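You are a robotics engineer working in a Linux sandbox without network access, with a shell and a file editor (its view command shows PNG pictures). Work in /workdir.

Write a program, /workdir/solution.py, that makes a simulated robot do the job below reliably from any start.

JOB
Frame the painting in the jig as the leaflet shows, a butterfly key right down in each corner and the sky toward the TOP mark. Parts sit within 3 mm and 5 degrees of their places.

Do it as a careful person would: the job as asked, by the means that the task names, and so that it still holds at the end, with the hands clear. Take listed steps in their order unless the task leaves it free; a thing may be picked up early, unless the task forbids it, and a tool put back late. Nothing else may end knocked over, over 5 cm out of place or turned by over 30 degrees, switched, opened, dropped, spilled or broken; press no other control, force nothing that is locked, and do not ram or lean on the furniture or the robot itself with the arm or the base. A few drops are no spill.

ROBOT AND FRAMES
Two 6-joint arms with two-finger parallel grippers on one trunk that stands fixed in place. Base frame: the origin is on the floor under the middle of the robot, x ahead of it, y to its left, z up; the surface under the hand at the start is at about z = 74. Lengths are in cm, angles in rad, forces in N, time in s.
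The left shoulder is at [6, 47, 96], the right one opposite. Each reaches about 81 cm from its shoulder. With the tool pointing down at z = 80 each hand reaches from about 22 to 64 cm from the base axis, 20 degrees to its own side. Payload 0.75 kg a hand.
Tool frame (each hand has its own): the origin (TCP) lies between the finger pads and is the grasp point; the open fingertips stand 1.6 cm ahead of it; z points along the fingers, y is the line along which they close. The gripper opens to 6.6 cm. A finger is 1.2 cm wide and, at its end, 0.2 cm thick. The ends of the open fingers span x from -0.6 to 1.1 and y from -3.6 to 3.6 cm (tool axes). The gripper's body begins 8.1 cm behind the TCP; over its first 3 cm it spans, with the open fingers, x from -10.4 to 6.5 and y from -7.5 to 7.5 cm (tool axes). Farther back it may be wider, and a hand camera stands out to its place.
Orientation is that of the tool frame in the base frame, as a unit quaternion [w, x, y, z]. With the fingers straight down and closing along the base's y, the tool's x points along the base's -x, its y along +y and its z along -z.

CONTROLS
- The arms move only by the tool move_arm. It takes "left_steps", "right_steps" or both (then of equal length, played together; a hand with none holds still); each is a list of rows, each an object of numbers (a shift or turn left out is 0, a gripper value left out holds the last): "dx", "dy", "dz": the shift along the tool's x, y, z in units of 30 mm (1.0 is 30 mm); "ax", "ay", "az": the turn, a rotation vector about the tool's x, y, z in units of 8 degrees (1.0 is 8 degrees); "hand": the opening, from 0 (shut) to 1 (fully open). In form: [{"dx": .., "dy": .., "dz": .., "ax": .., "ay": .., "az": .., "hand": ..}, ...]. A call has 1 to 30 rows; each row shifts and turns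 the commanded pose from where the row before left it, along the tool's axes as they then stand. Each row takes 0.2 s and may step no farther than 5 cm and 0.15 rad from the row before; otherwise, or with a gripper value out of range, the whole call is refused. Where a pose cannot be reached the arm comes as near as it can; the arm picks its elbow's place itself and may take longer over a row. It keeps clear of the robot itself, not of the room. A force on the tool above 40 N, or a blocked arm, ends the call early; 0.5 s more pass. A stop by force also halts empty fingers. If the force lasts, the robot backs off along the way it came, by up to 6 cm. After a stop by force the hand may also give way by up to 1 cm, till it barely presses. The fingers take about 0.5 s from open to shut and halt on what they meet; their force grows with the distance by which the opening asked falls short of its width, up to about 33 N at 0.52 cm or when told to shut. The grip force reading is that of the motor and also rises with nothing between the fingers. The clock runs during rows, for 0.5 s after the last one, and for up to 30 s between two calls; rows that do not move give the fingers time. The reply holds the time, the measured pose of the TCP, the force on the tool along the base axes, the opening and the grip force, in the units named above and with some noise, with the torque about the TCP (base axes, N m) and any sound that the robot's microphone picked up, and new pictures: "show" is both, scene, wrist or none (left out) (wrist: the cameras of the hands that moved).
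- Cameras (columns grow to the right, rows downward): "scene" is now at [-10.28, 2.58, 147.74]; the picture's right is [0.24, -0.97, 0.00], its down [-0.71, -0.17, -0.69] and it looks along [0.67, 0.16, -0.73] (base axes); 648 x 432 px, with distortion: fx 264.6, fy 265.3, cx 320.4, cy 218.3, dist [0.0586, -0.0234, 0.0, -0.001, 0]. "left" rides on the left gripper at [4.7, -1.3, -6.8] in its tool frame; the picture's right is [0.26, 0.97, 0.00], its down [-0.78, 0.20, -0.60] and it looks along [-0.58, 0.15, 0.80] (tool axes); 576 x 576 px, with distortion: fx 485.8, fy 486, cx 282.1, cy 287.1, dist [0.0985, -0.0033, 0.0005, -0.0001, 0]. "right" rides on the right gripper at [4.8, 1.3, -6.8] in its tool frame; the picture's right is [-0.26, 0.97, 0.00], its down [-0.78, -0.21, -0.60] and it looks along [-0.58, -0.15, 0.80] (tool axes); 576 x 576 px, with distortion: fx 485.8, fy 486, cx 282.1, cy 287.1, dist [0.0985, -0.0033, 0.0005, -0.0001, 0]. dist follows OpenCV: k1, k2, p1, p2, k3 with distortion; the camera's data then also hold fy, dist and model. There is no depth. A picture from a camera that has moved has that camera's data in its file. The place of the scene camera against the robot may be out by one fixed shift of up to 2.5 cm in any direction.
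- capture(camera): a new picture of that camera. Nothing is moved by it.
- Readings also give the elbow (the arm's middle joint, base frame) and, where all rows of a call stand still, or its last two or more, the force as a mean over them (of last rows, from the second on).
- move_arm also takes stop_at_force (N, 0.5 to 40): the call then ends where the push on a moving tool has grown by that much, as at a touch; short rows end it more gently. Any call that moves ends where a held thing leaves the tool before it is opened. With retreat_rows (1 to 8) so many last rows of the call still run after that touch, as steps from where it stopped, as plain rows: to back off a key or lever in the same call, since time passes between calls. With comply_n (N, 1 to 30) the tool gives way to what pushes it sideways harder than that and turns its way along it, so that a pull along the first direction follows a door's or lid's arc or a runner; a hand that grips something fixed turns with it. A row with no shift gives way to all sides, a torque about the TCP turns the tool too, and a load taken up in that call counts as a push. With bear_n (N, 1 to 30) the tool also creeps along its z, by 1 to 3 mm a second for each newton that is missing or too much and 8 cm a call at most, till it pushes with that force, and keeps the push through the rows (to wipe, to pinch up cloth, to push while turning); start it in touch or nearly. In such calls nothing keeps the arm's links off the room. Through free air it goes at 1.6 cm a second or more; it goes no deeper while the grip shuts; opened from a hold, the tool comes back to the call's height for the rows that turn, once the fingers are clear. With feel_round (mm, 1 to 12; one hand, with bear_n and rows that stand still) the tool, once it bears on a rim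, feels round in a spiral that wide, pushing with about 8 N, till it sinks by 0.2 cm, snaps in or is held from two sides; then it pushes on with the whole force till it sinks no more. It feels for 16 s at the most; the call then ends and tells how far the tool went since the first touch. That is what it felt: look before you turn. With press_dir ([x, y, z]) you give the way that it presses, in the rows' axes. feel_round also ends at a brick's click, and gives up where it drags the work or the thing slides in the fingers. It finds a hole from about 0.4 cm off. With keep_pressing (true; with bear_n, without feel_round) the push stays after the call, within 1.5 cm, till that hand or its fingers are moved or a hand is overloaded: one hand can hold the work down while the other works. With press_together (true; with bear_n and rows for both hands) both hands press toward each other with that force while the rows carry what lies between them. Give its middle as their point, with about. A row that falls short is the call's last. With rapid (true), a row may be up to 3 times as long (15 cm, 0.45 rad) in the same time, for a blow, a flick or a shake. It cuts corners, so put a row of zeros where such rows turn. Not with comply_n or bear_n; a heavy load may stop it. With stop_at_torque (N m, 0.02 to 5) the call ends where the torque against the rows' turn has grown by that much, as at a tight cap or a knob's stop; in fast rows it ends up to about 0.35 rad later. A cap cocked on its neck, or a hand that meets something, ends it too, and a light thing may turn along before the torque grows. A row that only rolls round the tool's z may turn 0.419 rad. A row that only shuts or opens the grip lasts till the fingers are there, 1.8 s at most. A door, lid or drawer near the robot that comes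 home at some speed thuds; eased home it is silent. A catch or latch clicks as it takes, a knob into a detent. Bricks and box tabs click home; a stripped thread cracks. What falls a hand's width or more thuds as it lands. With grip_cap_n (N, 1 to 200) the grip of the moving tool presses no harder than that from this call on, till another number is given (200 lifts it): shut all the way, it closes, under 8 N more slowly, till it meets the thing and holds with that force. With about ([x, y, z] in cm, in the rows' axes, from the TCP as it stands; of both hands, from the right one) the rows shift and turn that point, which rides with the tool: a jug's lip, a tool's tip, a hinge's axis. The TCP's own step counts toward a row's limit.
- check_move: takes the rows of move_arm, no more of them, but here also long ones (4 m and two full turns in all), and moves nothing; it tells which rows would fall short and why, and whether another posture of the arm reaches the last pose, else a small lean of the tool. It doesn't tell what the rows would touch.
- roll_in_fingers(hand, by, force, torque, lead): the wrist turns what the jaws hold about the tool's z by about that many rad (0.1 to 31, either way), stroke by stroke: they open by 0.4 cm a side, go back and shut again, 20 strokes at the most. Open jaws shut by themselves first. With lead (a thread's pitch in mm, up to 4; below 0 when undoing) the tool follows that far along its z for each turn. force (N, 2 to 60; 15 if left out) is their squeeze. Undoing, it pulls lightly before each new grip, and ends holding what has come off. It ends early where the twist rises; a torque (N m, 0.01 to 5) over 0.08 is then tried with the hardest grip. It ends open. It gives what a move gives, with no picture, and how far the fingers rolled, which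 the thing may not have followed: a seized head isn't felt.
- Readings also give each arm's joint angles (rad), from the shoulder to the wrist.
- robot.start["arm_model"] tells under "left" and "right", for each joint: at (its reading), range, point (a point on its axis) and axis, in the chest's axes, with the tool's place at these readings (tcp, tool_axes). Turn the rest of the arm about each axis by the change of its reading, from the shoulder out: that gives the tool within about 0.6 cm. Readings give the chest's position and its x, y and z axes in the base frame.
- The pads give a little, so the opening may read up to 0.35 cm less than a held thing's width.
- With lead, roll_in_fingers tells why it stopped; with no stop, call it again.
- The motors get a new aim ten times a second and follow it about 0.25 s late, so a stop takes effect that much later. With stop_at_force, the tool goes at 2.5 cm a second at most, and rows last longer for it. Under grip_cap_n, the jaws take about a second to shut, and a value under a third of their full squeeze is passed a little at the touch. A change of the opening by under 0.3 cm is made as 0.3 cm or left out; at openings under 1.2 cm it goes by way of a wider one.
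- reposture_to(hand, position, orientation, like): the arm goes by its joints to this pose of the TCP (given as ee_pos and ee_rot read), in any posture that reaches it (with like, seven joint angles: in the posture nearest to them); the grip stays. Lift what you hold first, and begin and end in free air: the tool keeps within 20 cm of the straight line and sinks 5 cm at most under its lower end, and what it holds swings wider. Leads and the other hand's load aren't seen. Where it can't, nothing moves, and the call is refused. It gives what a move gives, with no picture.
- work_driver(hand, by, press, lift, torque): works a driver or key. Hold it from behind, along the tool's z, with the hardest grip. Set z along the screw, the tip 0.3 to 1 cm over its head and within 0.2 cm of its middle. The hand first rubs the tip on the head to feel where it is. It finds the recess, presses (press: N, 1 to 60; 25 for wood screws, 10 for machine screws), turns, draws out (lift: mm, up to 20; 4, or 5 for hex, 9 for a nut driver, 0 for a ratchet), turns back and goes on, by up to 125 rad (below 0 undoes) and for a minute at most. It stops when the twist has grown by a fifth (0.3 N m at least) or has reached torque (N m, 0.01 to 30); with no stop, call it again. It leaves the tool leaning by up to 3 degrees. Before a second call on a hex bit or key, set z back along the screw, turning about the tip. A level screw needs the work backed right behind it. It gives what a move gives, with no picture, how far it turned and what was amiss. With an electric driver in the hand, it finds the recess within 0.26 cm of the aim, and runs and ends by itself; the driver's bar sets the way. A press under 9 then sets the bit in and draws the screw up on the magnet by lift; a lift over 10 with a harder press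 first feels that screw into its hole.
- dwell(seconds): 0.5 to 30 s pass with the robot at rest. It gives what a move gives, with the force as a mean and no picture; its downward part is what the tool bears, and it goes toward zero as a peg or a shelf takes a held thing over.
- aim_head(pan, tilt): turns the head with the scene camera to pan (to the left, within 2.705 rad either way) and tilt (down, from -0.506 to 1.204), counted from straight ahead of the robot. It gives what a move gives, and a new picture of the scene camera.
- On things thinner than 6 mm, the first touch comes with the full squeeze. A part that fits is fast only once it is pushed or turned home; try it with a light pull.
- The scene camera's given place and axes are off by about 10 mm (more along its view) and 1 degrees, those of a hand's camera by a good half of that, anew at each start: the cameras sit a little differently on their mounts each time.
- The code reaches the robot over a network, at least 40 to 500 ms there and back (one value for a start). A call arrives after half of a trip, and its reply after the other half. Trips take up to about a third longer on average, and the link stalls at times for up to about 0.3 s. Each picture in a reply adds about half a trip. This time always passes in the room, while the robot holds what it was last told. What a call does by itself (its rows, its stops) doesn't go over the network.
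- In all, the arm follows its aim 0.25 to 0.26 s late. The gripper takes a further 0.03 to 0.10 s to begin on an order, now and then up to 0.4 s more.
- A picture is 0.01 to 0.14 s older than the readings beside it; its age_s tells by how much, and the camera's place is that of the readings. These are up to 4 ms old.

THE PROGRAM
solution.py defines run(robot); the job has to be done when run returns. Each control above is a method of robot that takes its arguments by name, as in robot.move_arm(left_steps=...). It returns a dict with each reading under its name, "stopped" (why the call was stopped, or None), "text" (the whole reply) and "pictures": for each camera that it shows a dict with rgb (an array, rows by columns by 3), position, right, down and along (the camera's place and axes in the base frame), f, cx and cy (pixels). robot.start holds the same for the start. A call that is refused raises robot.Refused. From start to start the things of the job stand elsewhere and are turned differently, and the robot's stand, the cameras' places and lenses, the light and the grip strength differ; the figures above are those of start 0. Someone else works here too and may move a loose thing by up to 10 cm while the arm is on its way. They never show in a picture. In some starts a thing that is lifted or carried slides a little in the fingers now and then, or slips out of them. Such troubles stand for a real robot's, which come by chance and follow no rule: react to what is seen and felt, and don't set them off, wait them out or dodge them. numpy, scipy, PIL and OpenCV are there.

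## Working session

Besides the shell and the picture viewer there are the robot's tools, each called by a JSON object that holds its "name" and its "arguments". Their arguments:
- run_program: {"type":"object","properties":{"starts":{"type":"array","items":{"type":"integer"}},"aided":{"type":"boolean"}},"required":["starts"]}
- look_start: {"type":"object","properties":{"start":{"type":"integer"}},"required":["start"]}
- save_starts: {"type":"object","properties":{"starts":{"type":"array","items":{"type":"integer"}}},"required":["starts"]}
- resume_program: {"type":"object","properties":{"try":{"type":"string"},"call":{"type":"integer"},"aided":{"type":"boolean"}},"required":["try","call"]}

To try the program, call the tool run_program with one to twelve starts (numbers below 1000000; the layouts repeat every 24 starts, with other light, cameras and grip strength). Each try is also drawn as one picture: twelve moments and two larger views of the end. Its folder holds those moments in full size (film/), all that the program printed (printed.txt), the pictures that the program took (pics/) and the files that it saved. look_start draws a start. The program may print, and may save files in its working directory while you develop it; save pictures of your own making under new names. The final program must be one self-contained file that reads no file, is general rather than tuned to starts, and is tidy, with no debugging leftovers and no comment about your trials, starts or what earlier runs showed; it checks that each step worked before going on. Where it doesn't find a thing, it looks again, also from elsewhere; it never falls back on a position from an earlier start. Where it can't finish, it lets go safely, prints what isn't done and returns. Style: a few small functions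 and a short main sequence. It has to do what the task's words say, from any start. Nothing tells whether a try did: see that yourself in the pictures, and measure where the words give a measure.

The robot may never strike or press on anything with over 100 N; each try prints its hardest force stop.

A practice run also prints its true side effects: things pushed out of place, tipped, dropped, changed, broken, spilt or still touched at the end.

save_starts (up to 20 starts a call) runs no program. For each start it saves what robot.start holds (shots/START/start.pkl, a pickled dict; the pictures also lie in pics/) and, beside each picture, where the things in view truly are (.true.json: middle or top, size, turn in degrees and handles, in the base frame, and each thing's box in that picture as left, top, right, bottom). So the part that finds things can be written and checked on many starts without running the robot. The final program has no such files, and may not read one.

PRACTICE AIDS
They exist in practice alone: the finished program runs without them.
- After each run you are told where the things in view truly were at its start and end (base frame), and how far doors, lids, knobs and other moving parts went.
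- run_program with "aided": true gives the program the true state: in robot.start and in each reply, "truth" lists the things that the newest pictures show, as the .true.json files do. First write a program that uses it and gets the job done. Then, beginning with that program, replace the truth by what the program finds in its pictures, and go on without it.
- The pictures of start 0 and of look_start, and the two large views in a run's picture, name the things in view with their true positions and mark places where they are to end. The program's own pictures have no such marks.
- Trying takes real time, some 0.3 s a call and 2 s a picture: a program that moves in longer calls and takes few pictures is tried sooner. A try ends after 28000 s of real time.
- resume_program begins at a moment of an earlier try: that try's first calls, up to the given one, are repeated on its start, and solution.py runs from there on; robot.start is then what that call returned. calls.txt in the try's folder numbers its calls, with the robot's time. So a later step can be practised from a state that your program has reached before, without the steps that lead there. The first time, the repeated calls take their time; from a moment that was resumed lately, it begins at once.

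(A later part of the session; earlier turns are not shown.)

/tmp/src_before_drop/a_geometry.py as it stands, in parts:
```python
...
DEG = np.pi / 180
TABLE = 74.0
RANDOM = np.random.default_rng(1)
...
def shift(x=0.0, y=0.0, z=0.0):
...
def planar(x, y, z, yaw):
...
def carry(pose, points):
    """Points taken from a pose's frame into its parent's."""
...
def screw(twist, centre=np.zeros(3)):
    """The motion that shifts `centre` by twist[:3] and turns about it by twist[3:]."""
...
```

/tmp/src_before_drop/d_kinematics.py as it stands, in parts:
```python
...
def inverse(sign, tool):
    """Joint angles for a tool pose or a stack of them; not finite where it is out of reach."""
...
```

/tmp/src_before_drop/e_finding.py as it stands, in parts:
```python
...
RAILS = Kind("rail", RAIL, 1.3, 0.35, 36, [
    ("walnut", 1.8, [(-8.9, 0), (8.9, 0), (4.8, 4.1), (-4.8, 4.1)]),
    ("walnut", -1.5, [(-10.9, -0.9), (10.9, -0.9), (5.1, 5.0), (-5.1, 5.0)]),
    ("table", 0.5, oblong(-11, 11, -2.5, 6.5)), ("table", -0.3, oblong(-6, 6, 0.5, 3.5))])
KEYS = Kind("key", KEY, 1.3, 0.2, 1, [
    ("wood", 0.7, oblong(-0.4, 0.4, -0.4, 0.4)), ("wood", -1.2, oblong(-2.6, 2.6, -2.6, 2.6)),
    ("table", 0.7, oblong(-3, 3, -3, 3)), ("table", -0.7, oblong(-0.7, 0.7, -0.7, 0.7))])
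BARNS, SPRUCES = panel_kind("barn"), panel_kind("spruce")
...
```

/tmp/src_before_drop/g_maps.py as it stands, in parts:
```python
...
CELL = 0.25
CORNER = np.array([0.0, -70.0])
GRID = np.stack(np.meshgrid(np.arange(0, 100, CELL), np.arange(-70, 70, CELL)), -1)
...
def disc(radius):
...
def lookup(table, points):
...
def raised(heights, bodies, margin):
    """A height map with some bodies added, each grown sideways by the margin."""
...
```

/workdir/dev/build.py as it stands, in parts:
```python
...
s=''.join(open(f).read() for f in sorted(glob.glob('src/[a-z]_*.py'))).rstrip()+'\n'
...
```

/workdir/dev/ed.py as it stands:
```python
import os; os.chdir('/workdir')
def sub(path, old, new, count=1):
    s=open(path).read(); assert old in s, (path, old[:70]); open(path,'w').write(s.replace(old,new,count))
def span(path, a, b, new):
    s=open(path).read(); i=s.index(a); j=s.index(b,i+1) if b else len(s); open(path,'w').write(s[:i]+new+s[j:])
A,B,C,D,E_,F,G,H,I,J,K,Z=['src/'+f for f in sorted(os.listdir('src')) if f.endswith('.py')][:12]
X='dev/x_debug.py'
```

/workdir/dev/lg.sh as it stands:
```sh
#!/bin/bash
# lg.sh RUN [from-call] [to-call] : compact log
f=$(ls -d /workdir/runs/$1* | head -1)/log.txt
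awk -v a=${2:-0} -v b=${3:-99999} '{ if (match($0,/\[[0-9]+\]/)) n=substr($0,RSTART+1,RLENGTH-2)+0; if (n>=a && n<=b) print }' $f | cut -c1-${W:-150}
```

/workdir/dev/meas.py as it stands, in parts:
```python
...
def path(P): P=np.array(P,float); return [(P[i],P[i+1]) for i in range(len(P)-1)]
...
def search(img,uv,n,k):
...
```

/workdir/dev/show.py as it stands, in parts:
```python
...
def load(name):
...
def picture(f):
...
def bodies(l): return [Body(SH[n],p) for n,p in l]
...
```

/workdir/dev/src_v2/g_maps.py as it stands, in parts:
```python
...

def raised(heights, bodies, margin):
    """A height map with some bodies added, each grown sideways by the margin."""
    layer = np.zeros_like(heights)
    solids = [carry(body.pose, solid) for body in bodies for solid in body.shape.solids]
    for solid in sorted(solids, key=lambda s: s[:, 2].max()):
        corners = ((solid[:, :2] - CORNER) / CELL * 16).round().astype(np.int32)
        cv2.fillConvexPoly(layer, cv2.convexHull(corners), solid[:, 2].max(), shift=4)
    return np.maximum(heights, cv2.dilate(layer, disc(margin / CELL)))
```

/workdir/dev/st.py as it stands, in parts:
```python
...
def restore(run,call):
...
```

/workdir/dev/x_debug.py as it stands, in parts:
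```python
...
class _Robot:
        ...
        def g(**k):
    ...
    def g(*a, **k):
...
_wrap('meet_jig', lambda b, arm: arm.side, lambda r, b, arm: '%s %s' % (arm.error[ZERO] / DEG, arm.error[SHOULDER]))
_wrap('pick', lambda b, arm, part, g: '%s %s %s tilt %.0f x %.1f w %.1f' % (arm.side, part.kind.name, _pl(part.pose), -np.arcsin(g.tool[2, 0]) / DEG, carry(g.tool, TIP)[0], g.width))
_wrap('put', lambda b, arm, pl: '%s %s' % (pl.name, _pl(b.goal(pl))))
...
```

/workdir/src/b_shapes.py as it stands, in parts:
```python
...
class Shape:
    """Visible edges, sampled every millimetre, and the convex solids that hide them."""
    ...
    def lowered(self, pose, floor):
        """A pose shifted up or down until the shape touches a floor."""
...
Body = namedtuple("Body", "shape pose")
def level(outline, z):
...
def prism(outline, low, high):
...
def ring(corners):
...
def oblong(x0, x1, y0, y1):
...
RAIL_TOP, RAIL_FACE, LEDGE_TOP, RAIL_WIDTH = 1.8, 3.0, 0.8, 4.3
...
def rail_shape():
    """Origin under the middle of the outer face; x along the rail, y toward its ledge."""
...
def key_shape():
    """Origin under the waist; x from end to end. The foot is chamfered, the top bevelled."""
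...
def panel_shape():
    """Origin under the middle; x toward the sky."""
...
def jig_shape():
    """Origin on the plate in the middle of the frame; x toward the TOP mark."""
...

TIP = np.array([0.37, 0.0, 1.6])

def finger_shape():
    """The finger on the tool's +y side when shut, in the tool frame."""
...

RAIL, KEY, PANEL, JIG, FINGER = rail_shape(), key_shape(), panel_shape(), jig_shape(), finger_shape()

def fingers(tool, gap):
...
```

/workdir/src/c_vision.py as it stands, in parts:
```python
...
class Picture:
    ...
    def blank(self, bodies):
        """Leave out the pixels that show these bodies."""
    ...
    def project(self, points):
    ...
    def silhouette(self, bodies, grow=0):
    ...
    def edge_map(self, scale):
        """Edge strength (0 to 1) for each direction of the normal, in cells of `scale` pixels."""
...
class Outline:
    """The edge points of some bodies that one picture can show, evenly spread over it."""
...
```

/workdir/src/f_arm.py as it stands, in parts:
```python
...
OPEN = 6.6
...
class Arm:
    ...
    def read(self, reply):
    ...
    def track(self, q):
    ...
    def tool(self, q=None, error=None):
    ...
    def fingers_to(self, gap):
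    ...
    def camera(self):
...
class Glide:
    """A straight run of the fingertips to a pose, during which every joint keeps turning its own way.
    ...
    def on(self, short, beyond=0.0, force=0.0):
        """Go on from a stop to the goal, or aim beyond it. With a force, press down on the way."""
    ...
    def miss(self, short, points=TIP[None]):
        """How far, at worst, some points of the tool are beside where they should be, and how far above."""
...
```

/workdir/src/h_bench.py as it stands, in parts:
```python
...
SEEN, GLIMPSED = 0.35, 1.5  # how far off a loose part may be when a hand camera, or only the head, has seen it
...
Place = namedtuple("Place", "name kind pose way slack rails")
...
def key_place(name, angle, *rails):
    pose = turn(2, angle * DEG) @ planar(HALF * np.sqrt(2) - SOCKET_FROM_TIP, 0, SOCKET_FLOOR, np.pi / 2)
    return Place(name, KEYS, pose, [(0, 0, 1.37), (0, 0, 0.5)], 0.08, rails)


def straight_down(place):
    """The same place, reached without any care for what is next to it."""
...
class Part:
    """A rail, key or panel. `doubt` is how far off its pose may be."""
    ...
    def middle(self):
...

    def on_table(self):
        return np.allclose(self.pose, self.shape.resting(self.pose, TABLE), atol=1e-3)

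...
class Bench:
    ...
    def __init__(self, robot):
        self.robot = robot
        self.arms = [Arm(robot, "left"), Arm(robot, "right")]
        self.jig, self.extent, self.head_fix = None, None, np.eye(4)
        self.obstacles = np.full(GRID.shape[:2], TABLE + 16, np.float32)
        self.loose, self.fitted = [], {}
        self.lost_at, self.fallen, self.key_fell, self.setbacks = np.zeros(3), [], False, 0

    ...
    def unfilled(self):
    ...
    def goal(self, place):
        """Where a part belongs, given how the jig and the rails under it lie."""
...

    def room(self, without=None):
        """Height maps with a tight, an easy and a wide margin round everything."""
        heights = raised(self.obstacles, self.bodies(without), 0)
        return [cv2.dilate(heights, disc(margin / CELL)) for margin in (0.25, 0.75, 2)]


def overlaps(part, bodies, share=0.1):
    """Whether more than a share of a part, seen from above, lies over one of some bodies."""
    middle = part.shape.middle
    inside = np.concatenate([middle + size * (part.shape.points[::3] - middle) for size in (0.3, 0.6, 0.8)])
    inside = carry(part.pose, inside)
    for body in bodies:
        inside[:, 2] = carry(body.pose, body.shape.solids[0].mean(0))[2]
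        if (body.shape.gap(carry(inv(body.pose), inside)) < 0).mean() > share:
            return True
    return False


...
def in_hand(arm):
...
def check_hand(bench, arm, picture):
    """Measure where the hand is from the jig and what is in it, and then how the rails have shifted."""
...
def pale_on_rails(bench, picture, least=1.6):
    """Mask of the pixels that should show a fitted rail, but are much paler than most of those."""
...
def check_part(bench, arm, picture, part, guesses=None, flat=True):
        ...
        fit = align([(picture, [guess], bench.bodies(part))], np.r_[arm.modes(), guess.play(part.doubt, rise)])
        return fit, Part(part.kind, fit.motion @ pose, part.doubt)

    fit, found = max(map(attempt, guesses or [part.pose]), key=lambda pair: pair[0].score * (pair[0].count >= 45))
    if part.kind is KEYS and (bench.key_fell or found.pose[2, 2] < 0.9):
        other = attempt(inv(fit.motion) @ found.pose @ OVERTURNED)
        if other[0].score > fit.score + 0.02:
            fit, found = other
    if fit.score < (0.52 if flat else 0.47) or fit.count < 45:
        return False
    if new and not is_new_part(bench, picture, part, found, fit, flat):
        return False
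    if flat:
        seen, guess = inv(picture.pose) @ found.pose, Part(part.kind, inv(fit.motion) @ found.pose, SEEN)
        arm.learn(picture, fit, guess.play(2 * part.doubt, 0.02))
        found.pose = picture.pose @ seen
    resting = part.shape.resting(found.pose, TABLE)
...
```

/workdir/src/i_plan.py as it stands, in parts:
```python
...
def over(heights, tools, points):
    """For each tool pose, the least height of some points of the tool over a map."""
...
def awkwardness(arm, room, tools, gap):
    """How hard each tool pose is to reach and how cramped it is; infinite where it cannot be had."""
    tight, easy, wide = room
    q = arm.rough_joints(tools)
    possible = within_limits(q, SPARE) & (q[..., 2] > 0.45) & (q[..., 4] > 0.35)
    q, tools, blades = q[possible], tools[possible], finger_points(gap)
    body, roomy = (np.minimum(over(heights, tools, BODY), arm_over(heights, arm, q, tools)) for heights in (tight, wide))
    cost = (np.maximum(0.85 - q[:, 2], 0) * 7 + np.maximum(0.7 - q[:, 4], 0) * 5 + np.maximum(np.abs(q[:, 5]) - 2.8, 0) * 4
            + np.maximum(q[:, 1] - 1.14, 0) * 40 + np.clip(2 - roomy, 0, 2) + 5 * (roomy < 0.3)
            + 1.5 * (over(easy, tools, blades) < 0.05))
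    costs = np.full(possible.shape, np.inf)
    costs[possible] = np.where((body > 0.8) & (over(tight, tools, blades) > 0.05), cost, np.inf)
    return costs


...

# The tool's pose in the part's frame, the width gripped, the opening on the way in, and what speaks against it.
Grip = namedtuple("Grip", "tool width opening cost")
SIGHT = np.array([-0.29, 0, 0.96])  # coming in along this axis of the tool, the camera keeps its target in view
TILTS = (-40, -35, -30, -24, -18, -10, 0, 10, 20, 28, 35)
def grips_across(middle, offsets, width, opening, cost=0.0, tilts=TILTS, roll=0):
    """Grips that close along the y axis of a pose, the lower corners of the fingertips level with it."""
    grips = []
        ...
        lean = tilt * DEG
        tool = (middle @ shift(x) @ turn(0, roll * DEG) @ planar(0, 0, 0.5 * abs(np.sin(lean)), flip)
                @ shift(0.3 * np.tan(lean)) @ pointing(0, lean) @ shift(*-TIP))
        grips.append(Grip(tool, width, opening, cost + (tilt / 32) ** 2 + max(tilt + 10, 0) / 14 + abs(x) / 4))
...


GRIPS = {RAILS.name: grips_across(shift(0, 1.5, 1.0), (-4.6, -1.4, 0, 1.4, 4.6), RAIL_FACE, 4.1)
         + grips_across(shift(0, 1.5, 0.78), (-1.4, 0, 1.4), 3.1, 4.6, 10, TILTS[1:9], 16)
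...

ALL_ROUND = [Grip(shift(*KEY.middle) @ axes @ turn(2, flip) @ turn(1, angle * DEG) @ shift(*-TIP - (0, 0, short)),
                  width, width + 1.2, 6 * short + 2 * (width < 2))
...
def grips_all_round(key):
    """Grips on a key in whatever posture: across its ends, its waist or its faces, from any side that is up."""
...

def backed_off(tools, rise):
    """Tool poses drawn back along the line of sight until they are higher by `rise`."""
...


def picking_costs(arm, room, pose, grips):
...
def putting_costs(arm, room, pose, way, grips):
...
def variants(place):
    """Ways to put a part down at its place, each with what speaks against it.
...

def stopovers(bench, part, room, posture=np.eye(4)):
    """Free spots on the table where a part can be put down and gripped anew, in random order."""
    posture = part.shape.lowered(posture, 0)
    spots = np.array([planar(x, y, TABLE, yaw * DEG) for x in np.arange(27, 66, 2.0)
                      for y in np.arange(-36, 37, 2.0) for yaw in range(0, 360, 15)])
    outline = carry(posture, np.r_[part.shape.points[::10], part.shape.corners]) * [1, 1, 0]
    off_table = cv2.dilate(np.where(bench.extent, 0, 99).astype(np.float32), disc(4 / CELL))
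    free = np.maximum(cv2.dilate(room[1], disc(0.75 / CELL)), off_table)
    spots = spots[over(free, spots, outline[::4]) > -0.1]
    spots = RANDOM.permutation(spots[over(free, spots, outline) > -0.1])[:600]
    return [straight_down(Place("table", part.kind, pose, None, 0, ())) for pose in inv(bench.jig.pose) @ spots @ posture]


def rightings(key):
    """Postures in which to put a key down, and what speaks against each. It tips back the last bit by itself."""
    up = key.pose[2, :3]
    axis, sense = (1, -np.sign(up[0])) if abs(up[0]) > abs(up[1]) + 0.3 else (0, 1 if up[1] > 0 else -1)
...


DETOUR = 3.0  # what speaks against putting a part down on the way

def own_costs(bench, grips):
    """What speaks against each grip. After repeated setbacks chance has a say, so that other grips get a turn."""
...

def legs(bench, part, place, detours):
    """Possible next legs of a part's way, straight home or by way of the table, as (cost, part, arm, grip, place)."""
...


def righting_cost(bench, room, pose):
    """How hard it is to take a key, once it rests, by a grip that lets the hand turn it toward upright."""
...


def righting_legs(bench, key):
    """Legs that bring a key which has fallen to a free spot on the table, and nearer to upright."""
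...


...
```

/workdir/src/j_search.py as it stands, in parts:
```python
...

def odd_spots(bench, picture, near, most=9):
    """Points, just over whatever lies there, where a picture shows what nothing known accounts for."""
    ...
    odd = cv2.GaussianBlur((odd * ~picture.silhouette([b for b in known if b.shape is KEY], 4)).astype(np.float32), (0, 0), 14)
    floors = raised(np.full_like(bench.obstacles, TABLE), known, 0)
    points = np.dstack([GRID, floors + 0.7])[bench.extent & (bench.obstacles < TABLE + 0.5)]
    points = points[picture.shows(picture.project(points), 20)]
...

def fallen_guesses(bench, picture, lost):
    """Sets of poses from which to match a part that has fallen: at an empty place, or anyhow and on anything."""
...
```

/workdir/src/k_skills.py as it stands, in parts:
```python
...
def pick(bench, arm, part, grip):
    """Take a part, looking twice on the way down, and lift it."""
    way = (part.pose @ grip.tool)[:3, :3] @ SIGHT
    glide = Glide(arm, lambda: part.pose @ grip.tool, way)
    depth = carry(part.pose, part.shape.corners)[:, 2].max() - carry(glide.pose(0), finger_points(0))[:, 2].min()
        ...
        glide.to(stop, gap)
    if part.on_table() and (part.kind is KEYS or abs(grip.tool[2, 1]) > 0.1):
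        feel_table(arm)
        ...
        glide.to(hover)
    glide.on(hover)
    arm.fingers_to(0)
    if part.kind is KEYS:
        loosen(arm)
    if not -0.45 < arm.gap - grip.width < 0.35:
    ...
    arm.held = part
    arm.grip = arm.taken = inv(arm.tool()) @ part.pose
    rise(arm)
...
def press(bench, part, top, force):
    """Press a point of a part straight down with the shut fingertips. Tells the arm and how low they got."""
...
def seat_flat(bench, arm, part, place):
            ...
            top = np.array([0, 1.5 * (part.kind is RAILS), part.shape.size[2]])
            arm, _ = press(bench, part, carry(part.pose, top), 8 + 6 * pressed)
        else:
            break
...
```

View /workdir/dev/m.png

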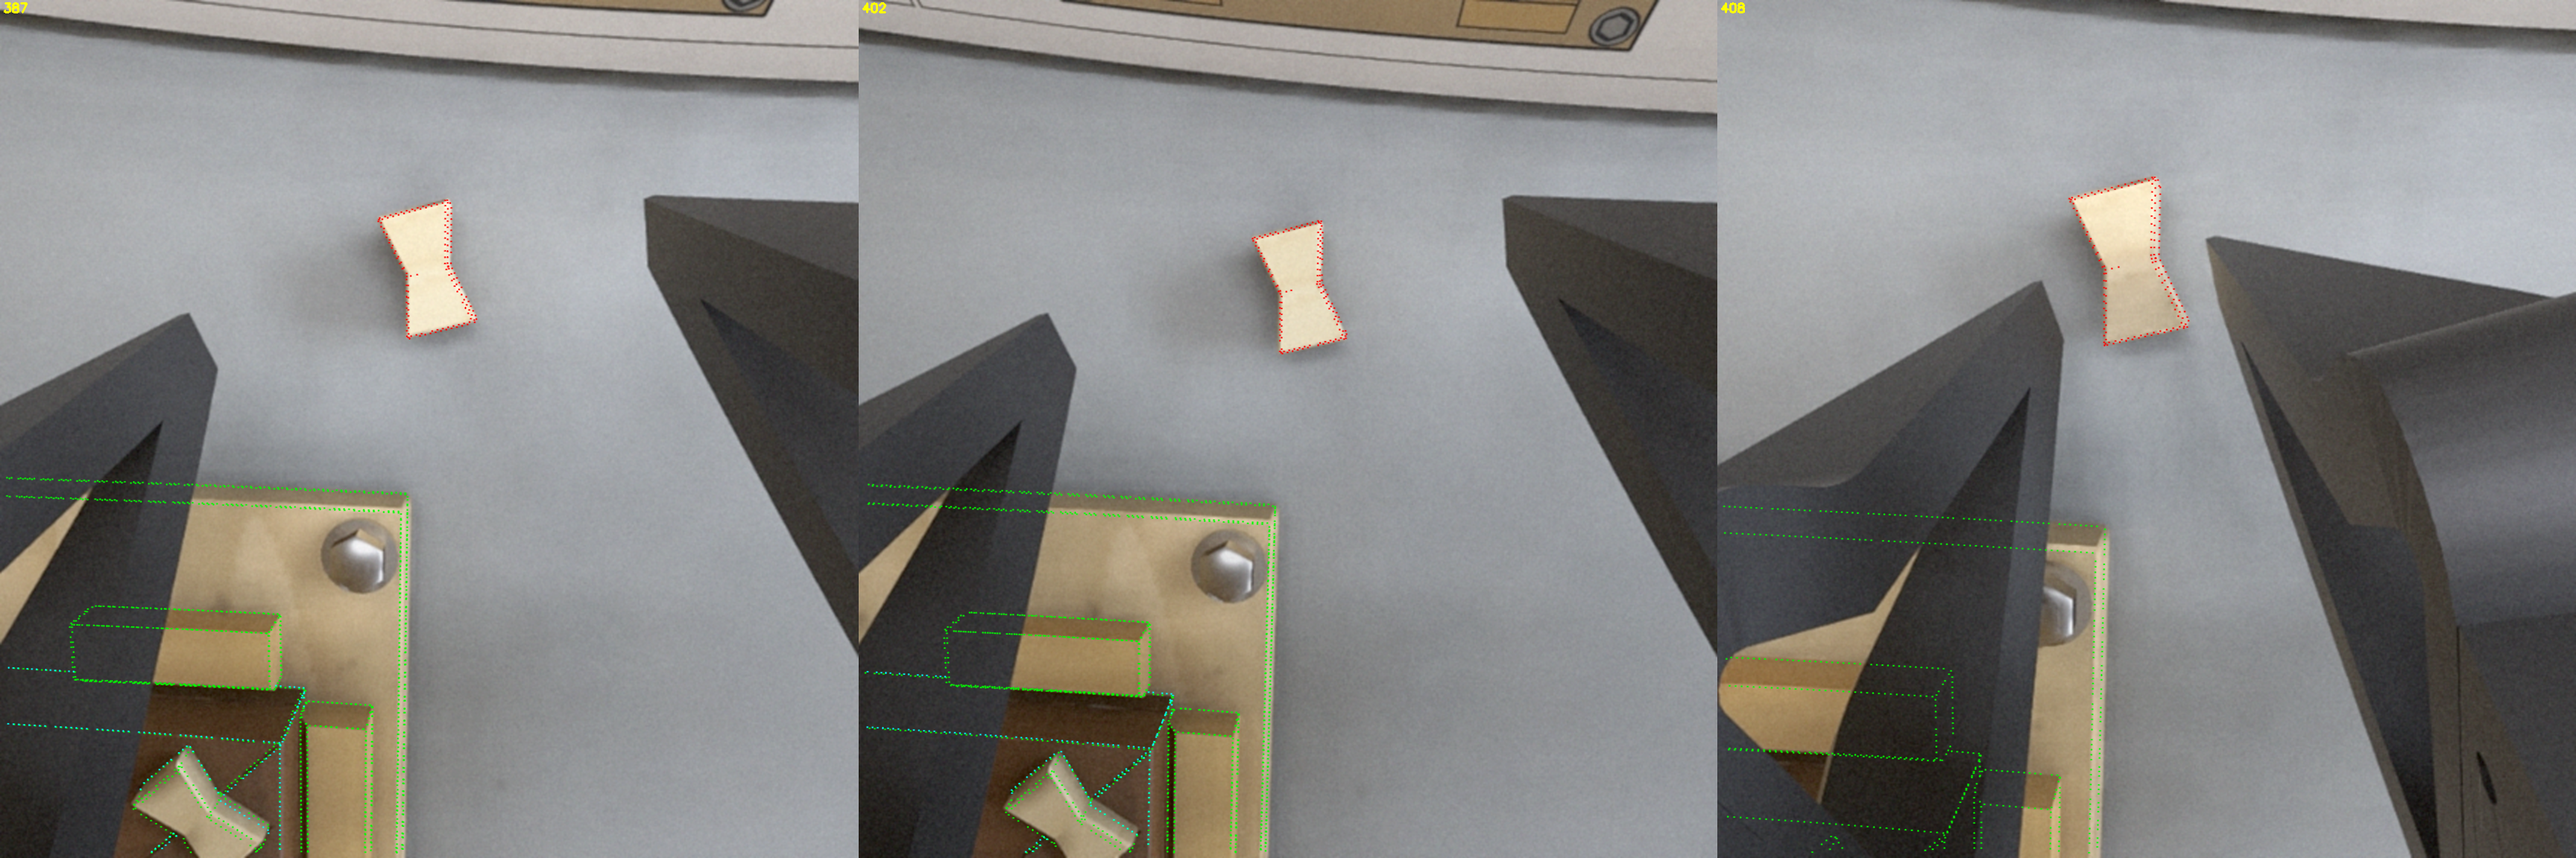

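```bash
cd /workdir; cat > dev/t_slips.py <<'E'
import re,sys,glob,collections
T=collections.Counter(); 
for f in sorted(sum((glob.glob('/workdir/runs/%s*/log.txt'%p) for p in sys.argv[1:]),[])):
    cur=None; L=open(f).read().split('\n')
    for i,l in enumerate(L):
        m=re.search(r'\[(\d+)\] pick (\w)\w+ (.*?) \(.* t(\S+)\) tilt (-?\d+) x .* w (\S+)',l)
        if m: cur=dict(k=m[3].split()[-1]+(m[6] if m[3]=='key' else ''),a=m[2],tilt=m[5],lie=m[4],gaps=[],held=False,z=None,d=[])
        if not cur: continue
        m=re.search(r'\[(\d+)\] =fingers_to 0.00 -> (\S+)',l)
        if m:
            cur['gaps'].append(m[2]); cur['c']=int(m[1])
            if not cur['held']: cur['held']=True; T[cur['k']]+=1
        m=re.search(r'=on \w 0.0 off \[ *(\S+) +(\S+) +(\S+) *\]',l)
        if m and not cur['held']: cur['z']=m[3]
        if 'INJECT' in l or '] let_go' in l: cur=None; continue
        m=re.search(r'\[(\d+)\] TROUBLE .*(slipped out|grip on)',l)
        if m: print(f.split('/')[-2],m[1],m[2],cur['k'],cur['a'],'tilt',cur['tilt'],'lie',cur['lie'],'z',cur['z'],cur['gaps'],'after',int(m[1])-cur.get('c',0)); T[cur['k']+' lost']+=1; cur=None
print(sorted(T.items()))
E
python3 dev/t_slips.py 01 02 03
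```

```text
031_start61 508 slipped out rail r tilt -29 lie 0.0 z 0.02 ['4.36'] after 2
031_start61 712 grip on rail r tilt -29 lie 0.0 z 0.06 ['2.92'] after 2
031_start61 725 grip on rail r tilt -34 lie 5.4 z -0. ['2.92'] after 2
031_start61 736 slipped out rail r tilt -29 lie 4.7 z 0.05 ['4.28'] after 2
031_start61 823 slipped out rail r tilt -29 lie 0.0 z -0.01 ['4.36'] after 2
031_start61 844 grip on rail r tilt -18 lie 19.5 z 0.8 ['0.00'] after 2
031_start61 856 grip on rail r tilt -18 lie 19.3 z 0.91 ['0.00'] after 2
031_start68 525 grip on rail r tilt -29 lie 0.0 z 0.02 ['2.94'] after 2
031_start68 534 grip on rail r tilt -34 lie 4.8 z 0.07 ['0.00'] after 2
031_start68 545 grip on rail r tilt -34 lie 6.0 z -0.01 ['2.94'] after 2
031_start68 556 grip on rail r tilt -34 lie 5.9 z 0.04 ['2.89'] after 2
031_start68 566 grip on rail r tilt -34 lie 6.0 z -0.05 ['2.89'] after 2
031_start68 576 grip on rail r tilt -34 lie 6.1 z -0.05 ['2.92'] after 2
031_start68 588 grip on rail r tilt -34 lie 6.0 z 0.03 ['2.89'] after 2
031_start68 598 grip on rail r tilt -34 lie 6.1 z 0.05 ['2.89'] after 2
031_start68 609 grip on rail r tilt -34 lie 6.1 z -0.06 ['2.92'] after 2
031_start68 623 grip on rail r tilt -34 lie 6.2 z 0.03 ['2.89'] after 2
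031_start68 633 grip on rail r tilt -34 lie 6.1 z 0.09 ['0.00'] after 2
031_start68 642 grip on rail r tilt -34 lie 6.2 z 0. ['2.94'] after 2
031_start68 652 grip on rail r tilt -34 lie 6.2 z 0.08 ['0.00'] after 2
031_start68 662 grip on rail r tilt -34 lie 6.3 z -0.01 ['2.92'] after 2
031_start68 674 grip on rail r tilt -34 lie 6.3 z 0.02 ['2.89'] after 2
031_start68 684 grip on rail r tilt -34 lie 6.3 z -0.02 ['2.92'] after 2
031_start68 696 grip on rail r tilt -34 lie 6.3 z 0.02 ['2.89'] after 2
032_start73 266 slipped out key1.0 r tilt 20 lie 0.0 z 0.1 ['0.95', '0.95'] after 22
032_start73 398 slipped out key1.0 l tilt 28 lie 0.0 z 0.03 ['0.97', '0.93'] after 12
032_start77 90 slipped out rail l tilt -10 lie 0.0 z -0.04 ['2.91'] after 2
032_start78 274 slipped out key1.0 l tilt 28 lie 0.0 z 0.35 ['0.96', '0.92'] after 2
032_start78 302 slipped out key1.0 r tilt -10 lie 0.0 z -0.01 ['0.96', '1.00'] after 8
032_start78 465 slipped out key1.0 r tilt 20 lie 0.0 z 0.04 ['0.96', '0.84'] after 22
032_start78 504 slipped out panel r tilt -35 lie 0.0 z -0.03 ['5.76'] after 11
032_start79 87 slipped out rail l tilt -18 lie 0.0 z 0.05 ['2.89'] after 8
032_start81 114 slipped out rail l tilt -18 lie 0.0 z 0.01 ['2.91'] after 4
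032_start81 491 slipped out panel r tilt -18 lie 0.0 z -0.15 ['5.76'] after 4
032_start82 377 slipped out key1.0 r tilt -30 lie 0.0 z 0.04 ['0.88', '0.86'] after 2
032_start82 416 grip on key1.0 r tilt -24 lie 0.0 z 0.04 ['1.01', '0.00'] after 2
032_start83 395 slipped out key1.0 r tilt -30 lie 0.0 z -0.04 ['1.08', '1.02'] after 21
[('key1.0', 103), ('key1.0 lost', 8), ('key1.1', 3), ('key1.6', 1), ('key2.2', 43), ('panel', 28), ('panel lost', 2), ('rail', 160), ('rail lost', 27)]
```

```bash
cd /workdir; for a in "73 245 266" "73 387 398" "83 375 395" "78 295 302" "78 444 465"; do set -- $a; echo "== $1"; dev/lg.sh 032_start$1 $2 $3 | grep "=align K \|=to\|=on\|fingers" | sed 's/^ *//; s/  */ /g; s/=align K pic[0-9]*//' | cut -c1-75 | paste - - | head -12; done
```

```text
== 73
[246]  s0.65 n159 d[ 0.19 0.17 -0.07] r[ 1.2 -0.1 0.4]	[248]  s0.63 n163 d[-0.12 0.21 -0.04] r[0.2 1.4 0.4]
[248]  s0.63 n155 d[-0.11 0.22 -0.06] r[0.3 1.6 0.3]	[248]  s0.63 n153 d[-0.11 0.22 -0.06] r[0.3 1.6 0.3]
[250] =to r 2.1 off [-0.03 -0.22 -0.04] [ 0.1 -0. -0.4] F[3. 0. 1.]	[251]  s0.67 n159 d[-0.12 0.2 -0.04] r[-0.1 1.2 -0.1]
[253] =to r 0.9 off [0.05 0.17 0.18] [ 0.3 -0.2 0.3] F[1. 0. 1.]	[255] =to r 0.9 off [0.07 0.03 0.04] [-0.1 0.1 -0.4] F[ 1. -1. 1.]
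[256]  s0.72 n162 d[-0.15 0.17 -0.01] r[-0.2 1.6 -0.3]	[258] =to r 0.9 off [ 0.28 -0.05 -0.08] [ 0. -0.3 0.2] F[3. 2. 7.]
[260] =to r 0.9 off [-0.26 -0.04 -0.09] [-0.2 0.2 -0.2] F[0. 0. 2.]	[262] =to r 0.9 off [-0.12 -0.08 -0.15] [-0.2 -0.1 0.1] F[1. 0. 1.]
[263]  s0.70 n161 d[-0.16 0.17 -0.01] r[-0.6 1.9 -0.1]	
== 73
[388]  s0.54 n155 d[ 0.05 -0. -0.07] r[ 1.3 -7.1 -0.9]	[388]  s0.65 n156 d[ 0.07 -0.03 -0.11] r[ 2.8 -8.2 -0.5]
[390]  s0.72 n156 d[-0.02 0.02 -0. ] r[ 0.4 -0.3 -0.3]	[391] =to l 2.1 off [ 0.02 -0.23 0.48] [-0.1 -0.3 -0. ] F[-6. 5. 2.]
[392]  s0.67 n158 d[-0.02 0.02 -0. ] r[ 0.5 -0.4 -0.4]	[393] =to l 0.9 off [ 0.19 -0.01 0.26] [-0.1 -0.4 -0.2] F[-4. 3. 2.]
[395] =to l 0.9 off [-0.01 -0.06 -0.13] [0.1 0.2 0.1] F[-5. 4. 2.]	[396]  s0.66 n154 d[-0.04 0.04 -0.01] r[ 0.9 -0.1 -0.6]
== 83
[376]  s0.49 n152 d[0.3 0.2 0.1] r[ 4.4 -3.2 -0.2]	[376]  s0.55 n135 d[ 0.28 -0.09 0.41] r[-5.9 -3.3 -0.5]
[376]  s0.59 n164 d[0.44 0.13 0.33] r[ 1.6 -9.8 0.2]	[378]  s0.55 n151 d[ 0.04 -0.06 -0.03] r[-2.7 -2.7 -0.1]
[378]  s0.59 n161 d[-0.06 0.1 -0.34] r[ 2.7 -0.7 -0.4]	[378]  s0.59 n169 d[-0.15 0.18 -0.37] r[ 5.8 2.3 -0.5]
[380] =to r 2.1 off [-0.04 0.24 0.05] [-0. 0. 0.4] F[1. 1. 1.]	[381]  s0.56 n148 d[-0.01 -0.05 -0.05] r[-2.1 -1.7 0.3]
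[381]  s0.57 n158 d[-0.13 0.16 -0.33] r[ 3.9 0.6 -0.6]	[381]  s0.59 n164 d[-0.02 0.06 -0.36] r[ 0.6 -2.9 -0.3]
[383] =to r 0.9 off [-0.16 -0.05 0.11] [ 0.3 0. -0.4] F[1. 0. 3.]	[385] =to r 0.9 off [0.08 0.16 0.04] [ 0. -0.2 0.2] F[-1. 0. 3.]
[387] =to r 0.9 off [-0.05 0. 0.09] [ 0.2 0.3 -0.2] F[-0. 0. 3.]	[388]  s0.55 n152 d[ 0.02 -0.1 -0.03] r[-3.6 -2.7 0.3]
[388]  s0.58 n166 d[ 0.09 -0.09 0.09] r[-3. -4.1 0.1]	[388]  s0.58 n167 d[ 0.09 -0.07 -0.01] r[-2.1 -5.7 -0.1]
[390] =to r 0.9 off [ 0.07 -0.01 0.01] [-0.1 -0.2 -0.1] F[ 0. -0. 3.]	[391]  s0.55 n152 d[ 0.05 -0.1 0.03] r[-3.6 -3.1 0.1]
[391]  s0.56 n166 d[-0.16 0.19 -0.3 ] r[ 5.4 2. -0.2]	[391]  s0.58 n152 d[-0.02 -0.14 -0.05] r[-5.4 -1.5 0.9]
[393]  s0.57 n166 d[ 0.05 -0.06 -0.02] r[-2.5 -3.3 -0.1]	[393]  s0.57 n166 d[-0.17 0.2 -0.34] r[ 5.4 2.1 -0.3]
[393]  s0.57 n153 d[-0.07 0.07 -0.22] r[ 0.9 -0.1 0.7]	
== 78
[296]  s0.67 n190 d[-0.21 -0.05 -0.03] r[-1.2 -0.1 -0.5]	[298]  s0.66 n192 d[-0.2 -0.1 -0.03] r[-1. -0.3 -0.5]
[299] =to r 2.2 off [0.2 0.02 0.31] [-0.1 0. -0. ] F[ 0. -1. 1.]	[300]  s0.65 n192 d[-0.2 -0.1 -0.03] r[-0.7 -0.2 -0.5]
== 78
[445]  s0.37 n167 d[-0.11 0.17 0.09] r[3.1 4.1 2.2]	[445]  s0.66 n150 d[-0.13 0.11 -0.09] r[ 0.6 11.7 -0.9]
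[447]  s0.68 n149 d[-0.02 -0.02 -0. ] r[-0.1 0.4 -0.1]	[448] =to r 2.1 off [0.3 0.02 0.02] [ 0.1 0.2 -0.1] F[1. 0. 2.]
[449]  s0.69 n147 d[-0.02 -0.02 -0. ] r[ 0. 0.6 -0.2]	[450] =to r 0.9 off [-0.13 0.03 -0.03] [0.1 0. 0.1] F[ 0. -1. 2.]
[452] =to r 0.9 off [0.06 0.09 0.13] [ 0.2 -0.1 -0. ] F[1. 0. 2.]	[453]  s0.68 n147 d[-0.04 -0.04 -0. ] r[-0.4 0.7 -0.3]
[454] =on r 0.0 off [0.03 0.22 0.7 ] [-0.1 -0.7 -0.1] F[-3. -5. 8.]	[456] =to r 0.9 off [0.04 0.12 0.01] [ 0.4 -0.4 -0. ] F[1. 1. 5.]
[458] =to r 0.9 off [-0. -0.01 0.05] [ 0. 0.1 -0.1] F[1. 1. 2.]	[459]  s0.67 n139 d[-0.16 -0.21 -0.06] r[-4.2 2.2 -0.4]
[461] =to r 0.9 off [-0.04 0.04 -0.02] [0.3 0.3 0.3] F[1. 1. 2.]	[462]  s0.67 n139 d[-0.16 -0.21 -0.09] r[-4.2 2.4 -0.5]
[463] =fingers_to 1.32 -> 1.32	
```

```bash
cd /workdir; cp -r src /tmp/src_032; python3 - <<'E'
import sys; sys.path.insert(0,'dev')
from ed import *
# room
span(H,"    def room(self","def overlaps",'''    def room(self, without=None):
        """Height maps with a tight, an easy and a wide margin round everything.

        The head overrates low things, so the tight map takes them to be no higher than the parts.
        """
        low = cv2.erode(np.minimum(self.obstacles, TABLE + 2), disc(0.5 / CELL))
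        least = np.where(self.extent & (self.obstacles < TABLE + 8), low, self.obstacles)
        return [cv2.dilate(raised(floor, self.bodies(without)), disc(margin / CELL))
                for floor, margin in ((least, 0.25), (self.obstacles, 0.75), (self.obstacles, 2))]


''')
sub(H,"self.jig, self.extent, self.head_fix = None, None, np.eye(4)","self.jig, self.extent, self.head_fix = None, np.zeros(GRID.shape[:2], bool), np.eye(4)")
span(G,"def raised",None,'''def raised(heights, bodies):
    """A height map with some bodies added."""
    layer = np.zeros_like(heights)
    solids = [carry(body.pose, solid) for body in bodies for solid in body.shape.solids]
    for solid in sorted(solids, key=lambda s: s[:, 2].max()):
        corners = ((solid[:, :2] - CORNER) / CELL * 16).round().astype(np.int32)
        cv2.fillConvexPoly(layer, cv2.convexHull(corners), solid[:, 2].max(), shift=4)
    return np.maximum(heights, layer)


''')
sub(J,"known, 0)\n    points","known)\n    points")
sub(H,"fit.score < (0.52 if flat else 0.47)","fit.score < (0.52 if flat and new else 0.47)")
sub(H,"[(0, 0, 1.37), (0, 0, 0.5)]","[(0, 0, 1.37), (0, 0, 0.55)]")
sub(H,'''    def on_table(self):''','''    def spun(self, angle):
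        """Its pose after a turn about the upright through its middle."""
        return screw(np.r_[0, 0, 0, 0, 0, angle], self.middle()) @ self.pose

    def on_table(self):''')
sub(I,"np.maximum(np.abs(q[:, 5]) - 2.8, 0) * 4","np.maximum(np.abs(q[:, 5]) - 2.75, 0) * 15")
# grips
sub(I,'''# The tool's pose in the part's frame, the width gripped, the opening on the way in, and what speaks against it.
Grip = namedtuple("Grip", "tool width opening cost")''','''# The tool's pose in the part's frame, the width gripped, the opening on the way in, what speaks against it,
# and the angle by which the closing fingers first turn the part.
Grip = namedtuple("Grip", "tool width opening cost skew", defaults=[0.0])''')
sub(I,"shift(0.3 * np.tan(lean))","shift(0.7 * np.tan(lean) - 0.06)")
span(I,"GRIPS = {","ALL_ROUND =",'''def key_grips():
    """Grips across the waist and across the ends: deep ones, and ones that leave the foot free for the socket."""
    grips = []
    for yaw, width, opening, cost, backward in ((0, 1.05, 2.4, 0.7, 4), (np.pi / 2, 2.17, 3.3, 0, 2)):
        grips += grips_across(planar(0, 0, 0.5, yaw), (0,), width, opening, cost, (-45, *TILTS, 40, 45))
        grips += grips_across(planar(0, 0, 0.72, yaw), (0,), width, opening, cost + 0.1, TILTS[5:])
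        grips += grips_across(planar(0, 0, 0.72, yaw), (0,), width, opening, backward, TILTS[:5])
    return grips


GRIPS = {RAILS.name: grips_across(shift(0, 1.5, 1.0), (-4.6, -1.4, 0, 1.4, 4.6), RAIL_FACE, 4.1)
         + grips_across(shift(0, 1.5, 0.78), (-1.4, 0, 1.4), 3.1, 4.6, 10, TILTS[1:9], 16)
         + grips_across(shift(0, 1.5, 1.17), (-1.4, 0, 1.4), 3.05, 4.4, 10, TILTS[1:9], -8),
         KEYS.name: key_grips(),
         BARNS.name: grips_across(shift(z=1.1), (-3, -1.5, 0, 1.5, 3), 5.85, OPEN),
         SPRUCES.name: grips_across(shift(z=1.48), (-1.5, 0, 1.5), 5.85, OPEN)}
''')
sub(I,'''def backed_off''','''def skewed(grips, skew):
    return [grip._replace(skew=skew, opening=grip.opening + 2 * abs(skew)) for grip in grips]


def backed_off''')
span(I,"def stopovers","def rightings",'''def stopovers(bench, part, room, posture=np.eye(4)):
    """Free spots on the table where a part can be put down, in random order, each with what speaks against it."""
    posture = part.shape.lowered(posture, 0)
    spots = np.array([planar(x, y, TABLE, yaw * DEG) for x in np.arange(27, 66, 2.0)
                      for y in np.arange(-36, 37, 2.0) for yaw in range(0, 360, 15)])
    outline = carry(posture, np.r_[part.shape.points[::10], part.shape.corners]) * [1, 1, 0]
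    inland = CELL * cv2.distanceTransform(bench.extent.astype(np.uint8), cv2.DIST_L2, 3)
    free = np.maximum(cv2.dilate(room[1], disc(0.75 / CELL)), 99 * (inland < 4))
    spots = spots[over(free, spots, outline[::4]) > -0.1]
    spots = RANDOM.permutation(spots[over(free, spots, outline) > -0.1])[:600]
    costs = 0.25 * np.maximum(12 - lookup(inland, spots[:, :3, 3]), 0) + 0.04 * norm(spots[:, :3, 3] - part.middle(), axis=1)
    return [(cost, straight_down(Place("table", part.kind, pose, None, 0, ())))
            for cost, pose in zip(costs, inv(bench.jig.pose) @ spots @ posture)]


''')
span(I,"def legs","def righting_cost",'''def legs(bench, part, place, detours, skew=0.0):
    """Possible next legs of a part's way, straight home or by way of the table, as (cost, part, arm, grip, place)."""
    grips, room = skewed(GRIPS[part.kind.name], skew), bench.room(without=part)
    own = own_costs(bench, grips)
    if overlaps(Body(part.shape, bench.goal(place)), [b for b in bench.loose if b is not part and not b.on_table()]):
        return
    picks, puts = [own + picking_costs(arm, room, part.spun(skew), grips) for arm in bench.arms], []
    for arm, pick_costs in zip(bench.arms, picks):
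        ways = [(extra + putting_costs(arm, room, bench.goal(way), way.way, grips), way) for extra, way in variants(place)]
        puts.append(own + np.min([costs for costs, _ in ways], axis=0))
        for costs, way in ways * (not skew):
            yield (pick_costs + costs).min(), part, arm, grips[(pick_costs + costs).argmin()], way
    for extra, stop in stopovers(bench, part, room)[:detours * np.isfinite(np.min(picks))]:
        pose = bench.goal(stop)
        second = min((costs + picking_costs(arm, room, pose, grips)).min() for arm, costs in zip(bench.arms, puts))
        for arm, pick_costs in zip(bench.arms, picks):
            first = pick_costs + putting_costs(arm, room, pose, stop.way, grips)
            yield first.min() + second + extra + DETOUR, part, arm, grips[first.argmin()], stop


''')
span(I,"def righting_legs",None,'''def righting_legs(bench, key, skew):
    """Legs that bring a key which has fallen to a free spot on the table, and nearer to upright."""
    room, grips = bench.room(without=key), skewed(grips_all_round(key), skew)
    for arm in bench.arms:
        picks = own_costs(bench, grips) + picking_costs(arm, room, key.spun(skew), grips)
        usable, picks = list(itertools.compress(grips, np.isfinite(picks))), picks[np.isfinite(picks)]
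        for leaning, posture in rightings(key) if usable else ():
            for extra, stop in stopovers(bench, key, room, posture)[:200]:
                costs = picks + putting_costs(arm, room, bench.goal(stop), stop.way, usable)
                if np.isfinite(costs.min()):
                    onward = righting_cost(bench, room, bench.goal(stop))
                    yield costs.min() + leaning + extra + onward, key, arm, usable[costs.argmin()], stop


def plan(bench, parts, place):
    """The part, arm, grip and place of the best next leg, or None. A key may be taken askew, if need be."""
    def best(options, good_enough=np.inf):
        cost, *leg = min(itertools.chain(*options), key=lambda leg: leg[0], default=[np.inf])
        return leg if cost < good_enough else None

    upright = [part for part in parts if part.pose[2, 2] > (0.93 if part.kind is KEYS else 0)]
    leg = best((legs(bench, part, place, 0) for part in upright), 7)
    for skew in np.array([0, 12, -12, 24, -24] if place.kind is KEYS else [0]) * DEG:
        leg = (leg or best(legs(bench, part, place, 250, skew) for part in upright)
               or best(righting_legs(bench, part, skew) for part in parts if part.kind is KEYS))
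    return leg


def set_aside(bench, arm):
    """A free spot on the table nearby where an arm can put down what it holds."""
    part, = in_hand(arm)
    room, grip = bench.room(), Grip(inv(arm.grip), arm.gap, OPEN, 0)
    choices = [(leaning + extra + putting_costs(arm, room, bench.goal(stop), stop.way, [grip])[0], stop)
               for leaning, posture in (rightings(part) if part.kind is KEYS else [(0, np.eye(4))])
               for extra, stop in stopovers(bench, part, room, posture)]
    return min(choices, key=lambda choice: choice[0])[1]


''')
sub(I,"DETOUR = 3.0","DETOUR = 2.0")
# pick
sub(K,'''    way = (part.pose @ grip.tool)[:3, :3] @ SIGHT
    glide = Glide(arm, lambda: part.pose @ grip.tool, way)''','''    way = (part.spun(grip.skew) @ grip.tool)[:3, :3] @ SIGHT
    glide = Glide(arm, lambda: part.spun(grip.skew) @ grip.tool, way)''')
sub(K,"abs(grip.tool[2, 1]) > 0.1","abs(grip.tool[2, 1]) > 0.2")
sub(K,"""    glide.on(hover)
    arm.fingers_to(0)""","""    glide.on(hover)
    if glide.miss(0)[1] > 0.15:
        glide.on(0)
    arm.fingers_to(0)""")
sub(K,"arm.grip = arm.taken = inv(arm.tool()) @ part.pose","arm.grip = arm.taken = inv(arm.tool()) @ part.spun(grip.skew)")
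sub(K,"""            arm, _ = press(bench, part, carry(part.pose, top), 8 + 6 * pressed)
""","""            arm, height = press(bench, part, carry(part.pose, top), 8 + 6 * pressed)
            if part.shape is PANEL and height < carry(bench.goal(place), top)[2] + 0.05:
                part.pose = bench.goal(place)
                return True
""")
# free key search
span(J,"def odd_spots","def fallen_guesses",'''def blank_known(bench, picture):
    """Leave out the pixels that show the edges of known things, known keys, and the jig's bolts and label."""
    known, drawn = bench.known(), np.zeros(picture.rgb.shape[:2], np.uint8)
    u, v = picture.project(Outline(picture, known, [], np.eye(4)).points).round().astype(int).T
    drawn[v, u] = 1
    covered = picture.silhouette([Body(TRIMMINGS, bench.jig.pose), *(b for b in known if b.shape is KEY)], 3)
    picture.clear, picture.maps = picture.clear & ~covered & (cv2.dilate(drawn, disc(4)) == 0), {}


def odd_spots(bench, picture, near, most=9):
    """Points, just over whatever lies there, where a picture shows what nothing known accounts for."""
    blank_known(bench, picture)
    odd = picture.edge_map(1).max(0) ** 2 + 0.3 * pale_on_rails(bench, picture)
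    odd = cv2.GaussianBlur(odd.astype(np.float32), (0, 0), 14)
    floors = raised(np.full_like(bench.obstacles, TABLE), bench.known())
    points = np.dstack([GRID, floors + 0.7])[bench.extent & (bench.obstacles < TABLE + 0.5)]
    points = points[(np.abs(picture.project(points) - picture.size / 2) < picture.size / 2 - 20).all(1)]
    u, v = picture.project(points).round().astype(int).T
    merits = odd[v, u] / (1 + norm(points - near, axis=1) / 8)
    for _ in range(most * (len(points) > 0)):
        yield points[merits.argmax()]
        merits[norm(points - points[merits.argmax()], axis=1) < 1.8] = -1


''')
sub(B,'''TIP = np.array''','''def trimmings_shape():
    """The label and the four bolts on the jig's plate."""
    around = 0.8 * np.array([(np.cos(a), np.sin(a)) for a in np.arange(8) * np.pi / 4])
    label = oblong(11.0, 12.4, -2.19, 2.19)
    bolts = [prism(around + middle, 0, 0.4) for middle in oblong(-10.1, 11.9, -10.1, 10.1)]
    return Shape(ring(level(label, 0)), [prism(label, 0, 0.05), *bolts])


TIP = np.array''')
sub(B,"RAIL, KEY, PANEL, JIG, FINGER = rail_shape(), key_shape(), panel_shape(), jig_shape(), finger_shape()","RAIL, KEY, PANEL = rail_shape(), key_shape(), panel_shape()\nJIG, TRIMMINGS, FINGER = jig_shape(), trimmings_shape(), finger_shape()")
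sub(X,"tilt %.0f x %.1f w %.1f' %","tilt %.0f x %.1f w %.1f' %") 
sub(X,"carry(g.tool, TIP)[0], g.width))","carry(g.tool, TIP)[0], g.width) + ' h %.1f' % (carry(part.pose @ g.tool, TIP)[2] - carry(part.pose, part.shape.corners)[:, 2].min()) + (' skew %.0f' % (g.skew / DEG) if g.skew else ''))")
E
python3 dev/build.py; cd dev; cat > t_b.py <<'E'
from st import *
from show import load,picture
F,files=load('032_start83'); b=restore('032_start83',397); ims=[]
for c in (399,404):
    pic=picture(files[c]); arm=b.arms['right' in files[c]]
    arm.track(inverse(arm.sign,pic.pose@inv(arm.given_mount))); pic.pose=arm.camera(); pic.blank(fingers(arm.tool(),OPEN)); check_hand(b,arm,pic); blank_known(b,pic)
    im=pic.rgb[...,::-1].copy(); im[~pic.clear]=im[~pic.clear]*[.5,1,.5]; ims.append(im)
cv2.imwrite('m.png',np.hstack(ims))
for run,c in (('032_start73',586),('032_start76',228)):
    b=restore(run,c)
    if c==586: b.loose.append(Part(KEYS,planar(65.5,-11.1,74,8*DEG),SEEN))
    pl=b.unfilled()[0]; t=time.time(); part,arm,g,way=plan(b,[p for p in b.loose if p.kind is pl.kind and p.doubt<=SEEN],pl)
    print(run,arm.side,g.width,g.skew/DEG,-np.arcsin(g.tool[2,0])/DEG,way.name,b.goal(way)[:3,3],time.time()-t)
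E
python3 t_b.py
```

```text
032_start73 right 1.05 12.0 -39.99999999999999 table [ 57. -24.  74.] 4.515787839889526
032_start76 left 3.0 0.0 -9.99999999999998 table [37. 14. 74.] 7.935066223144531
```

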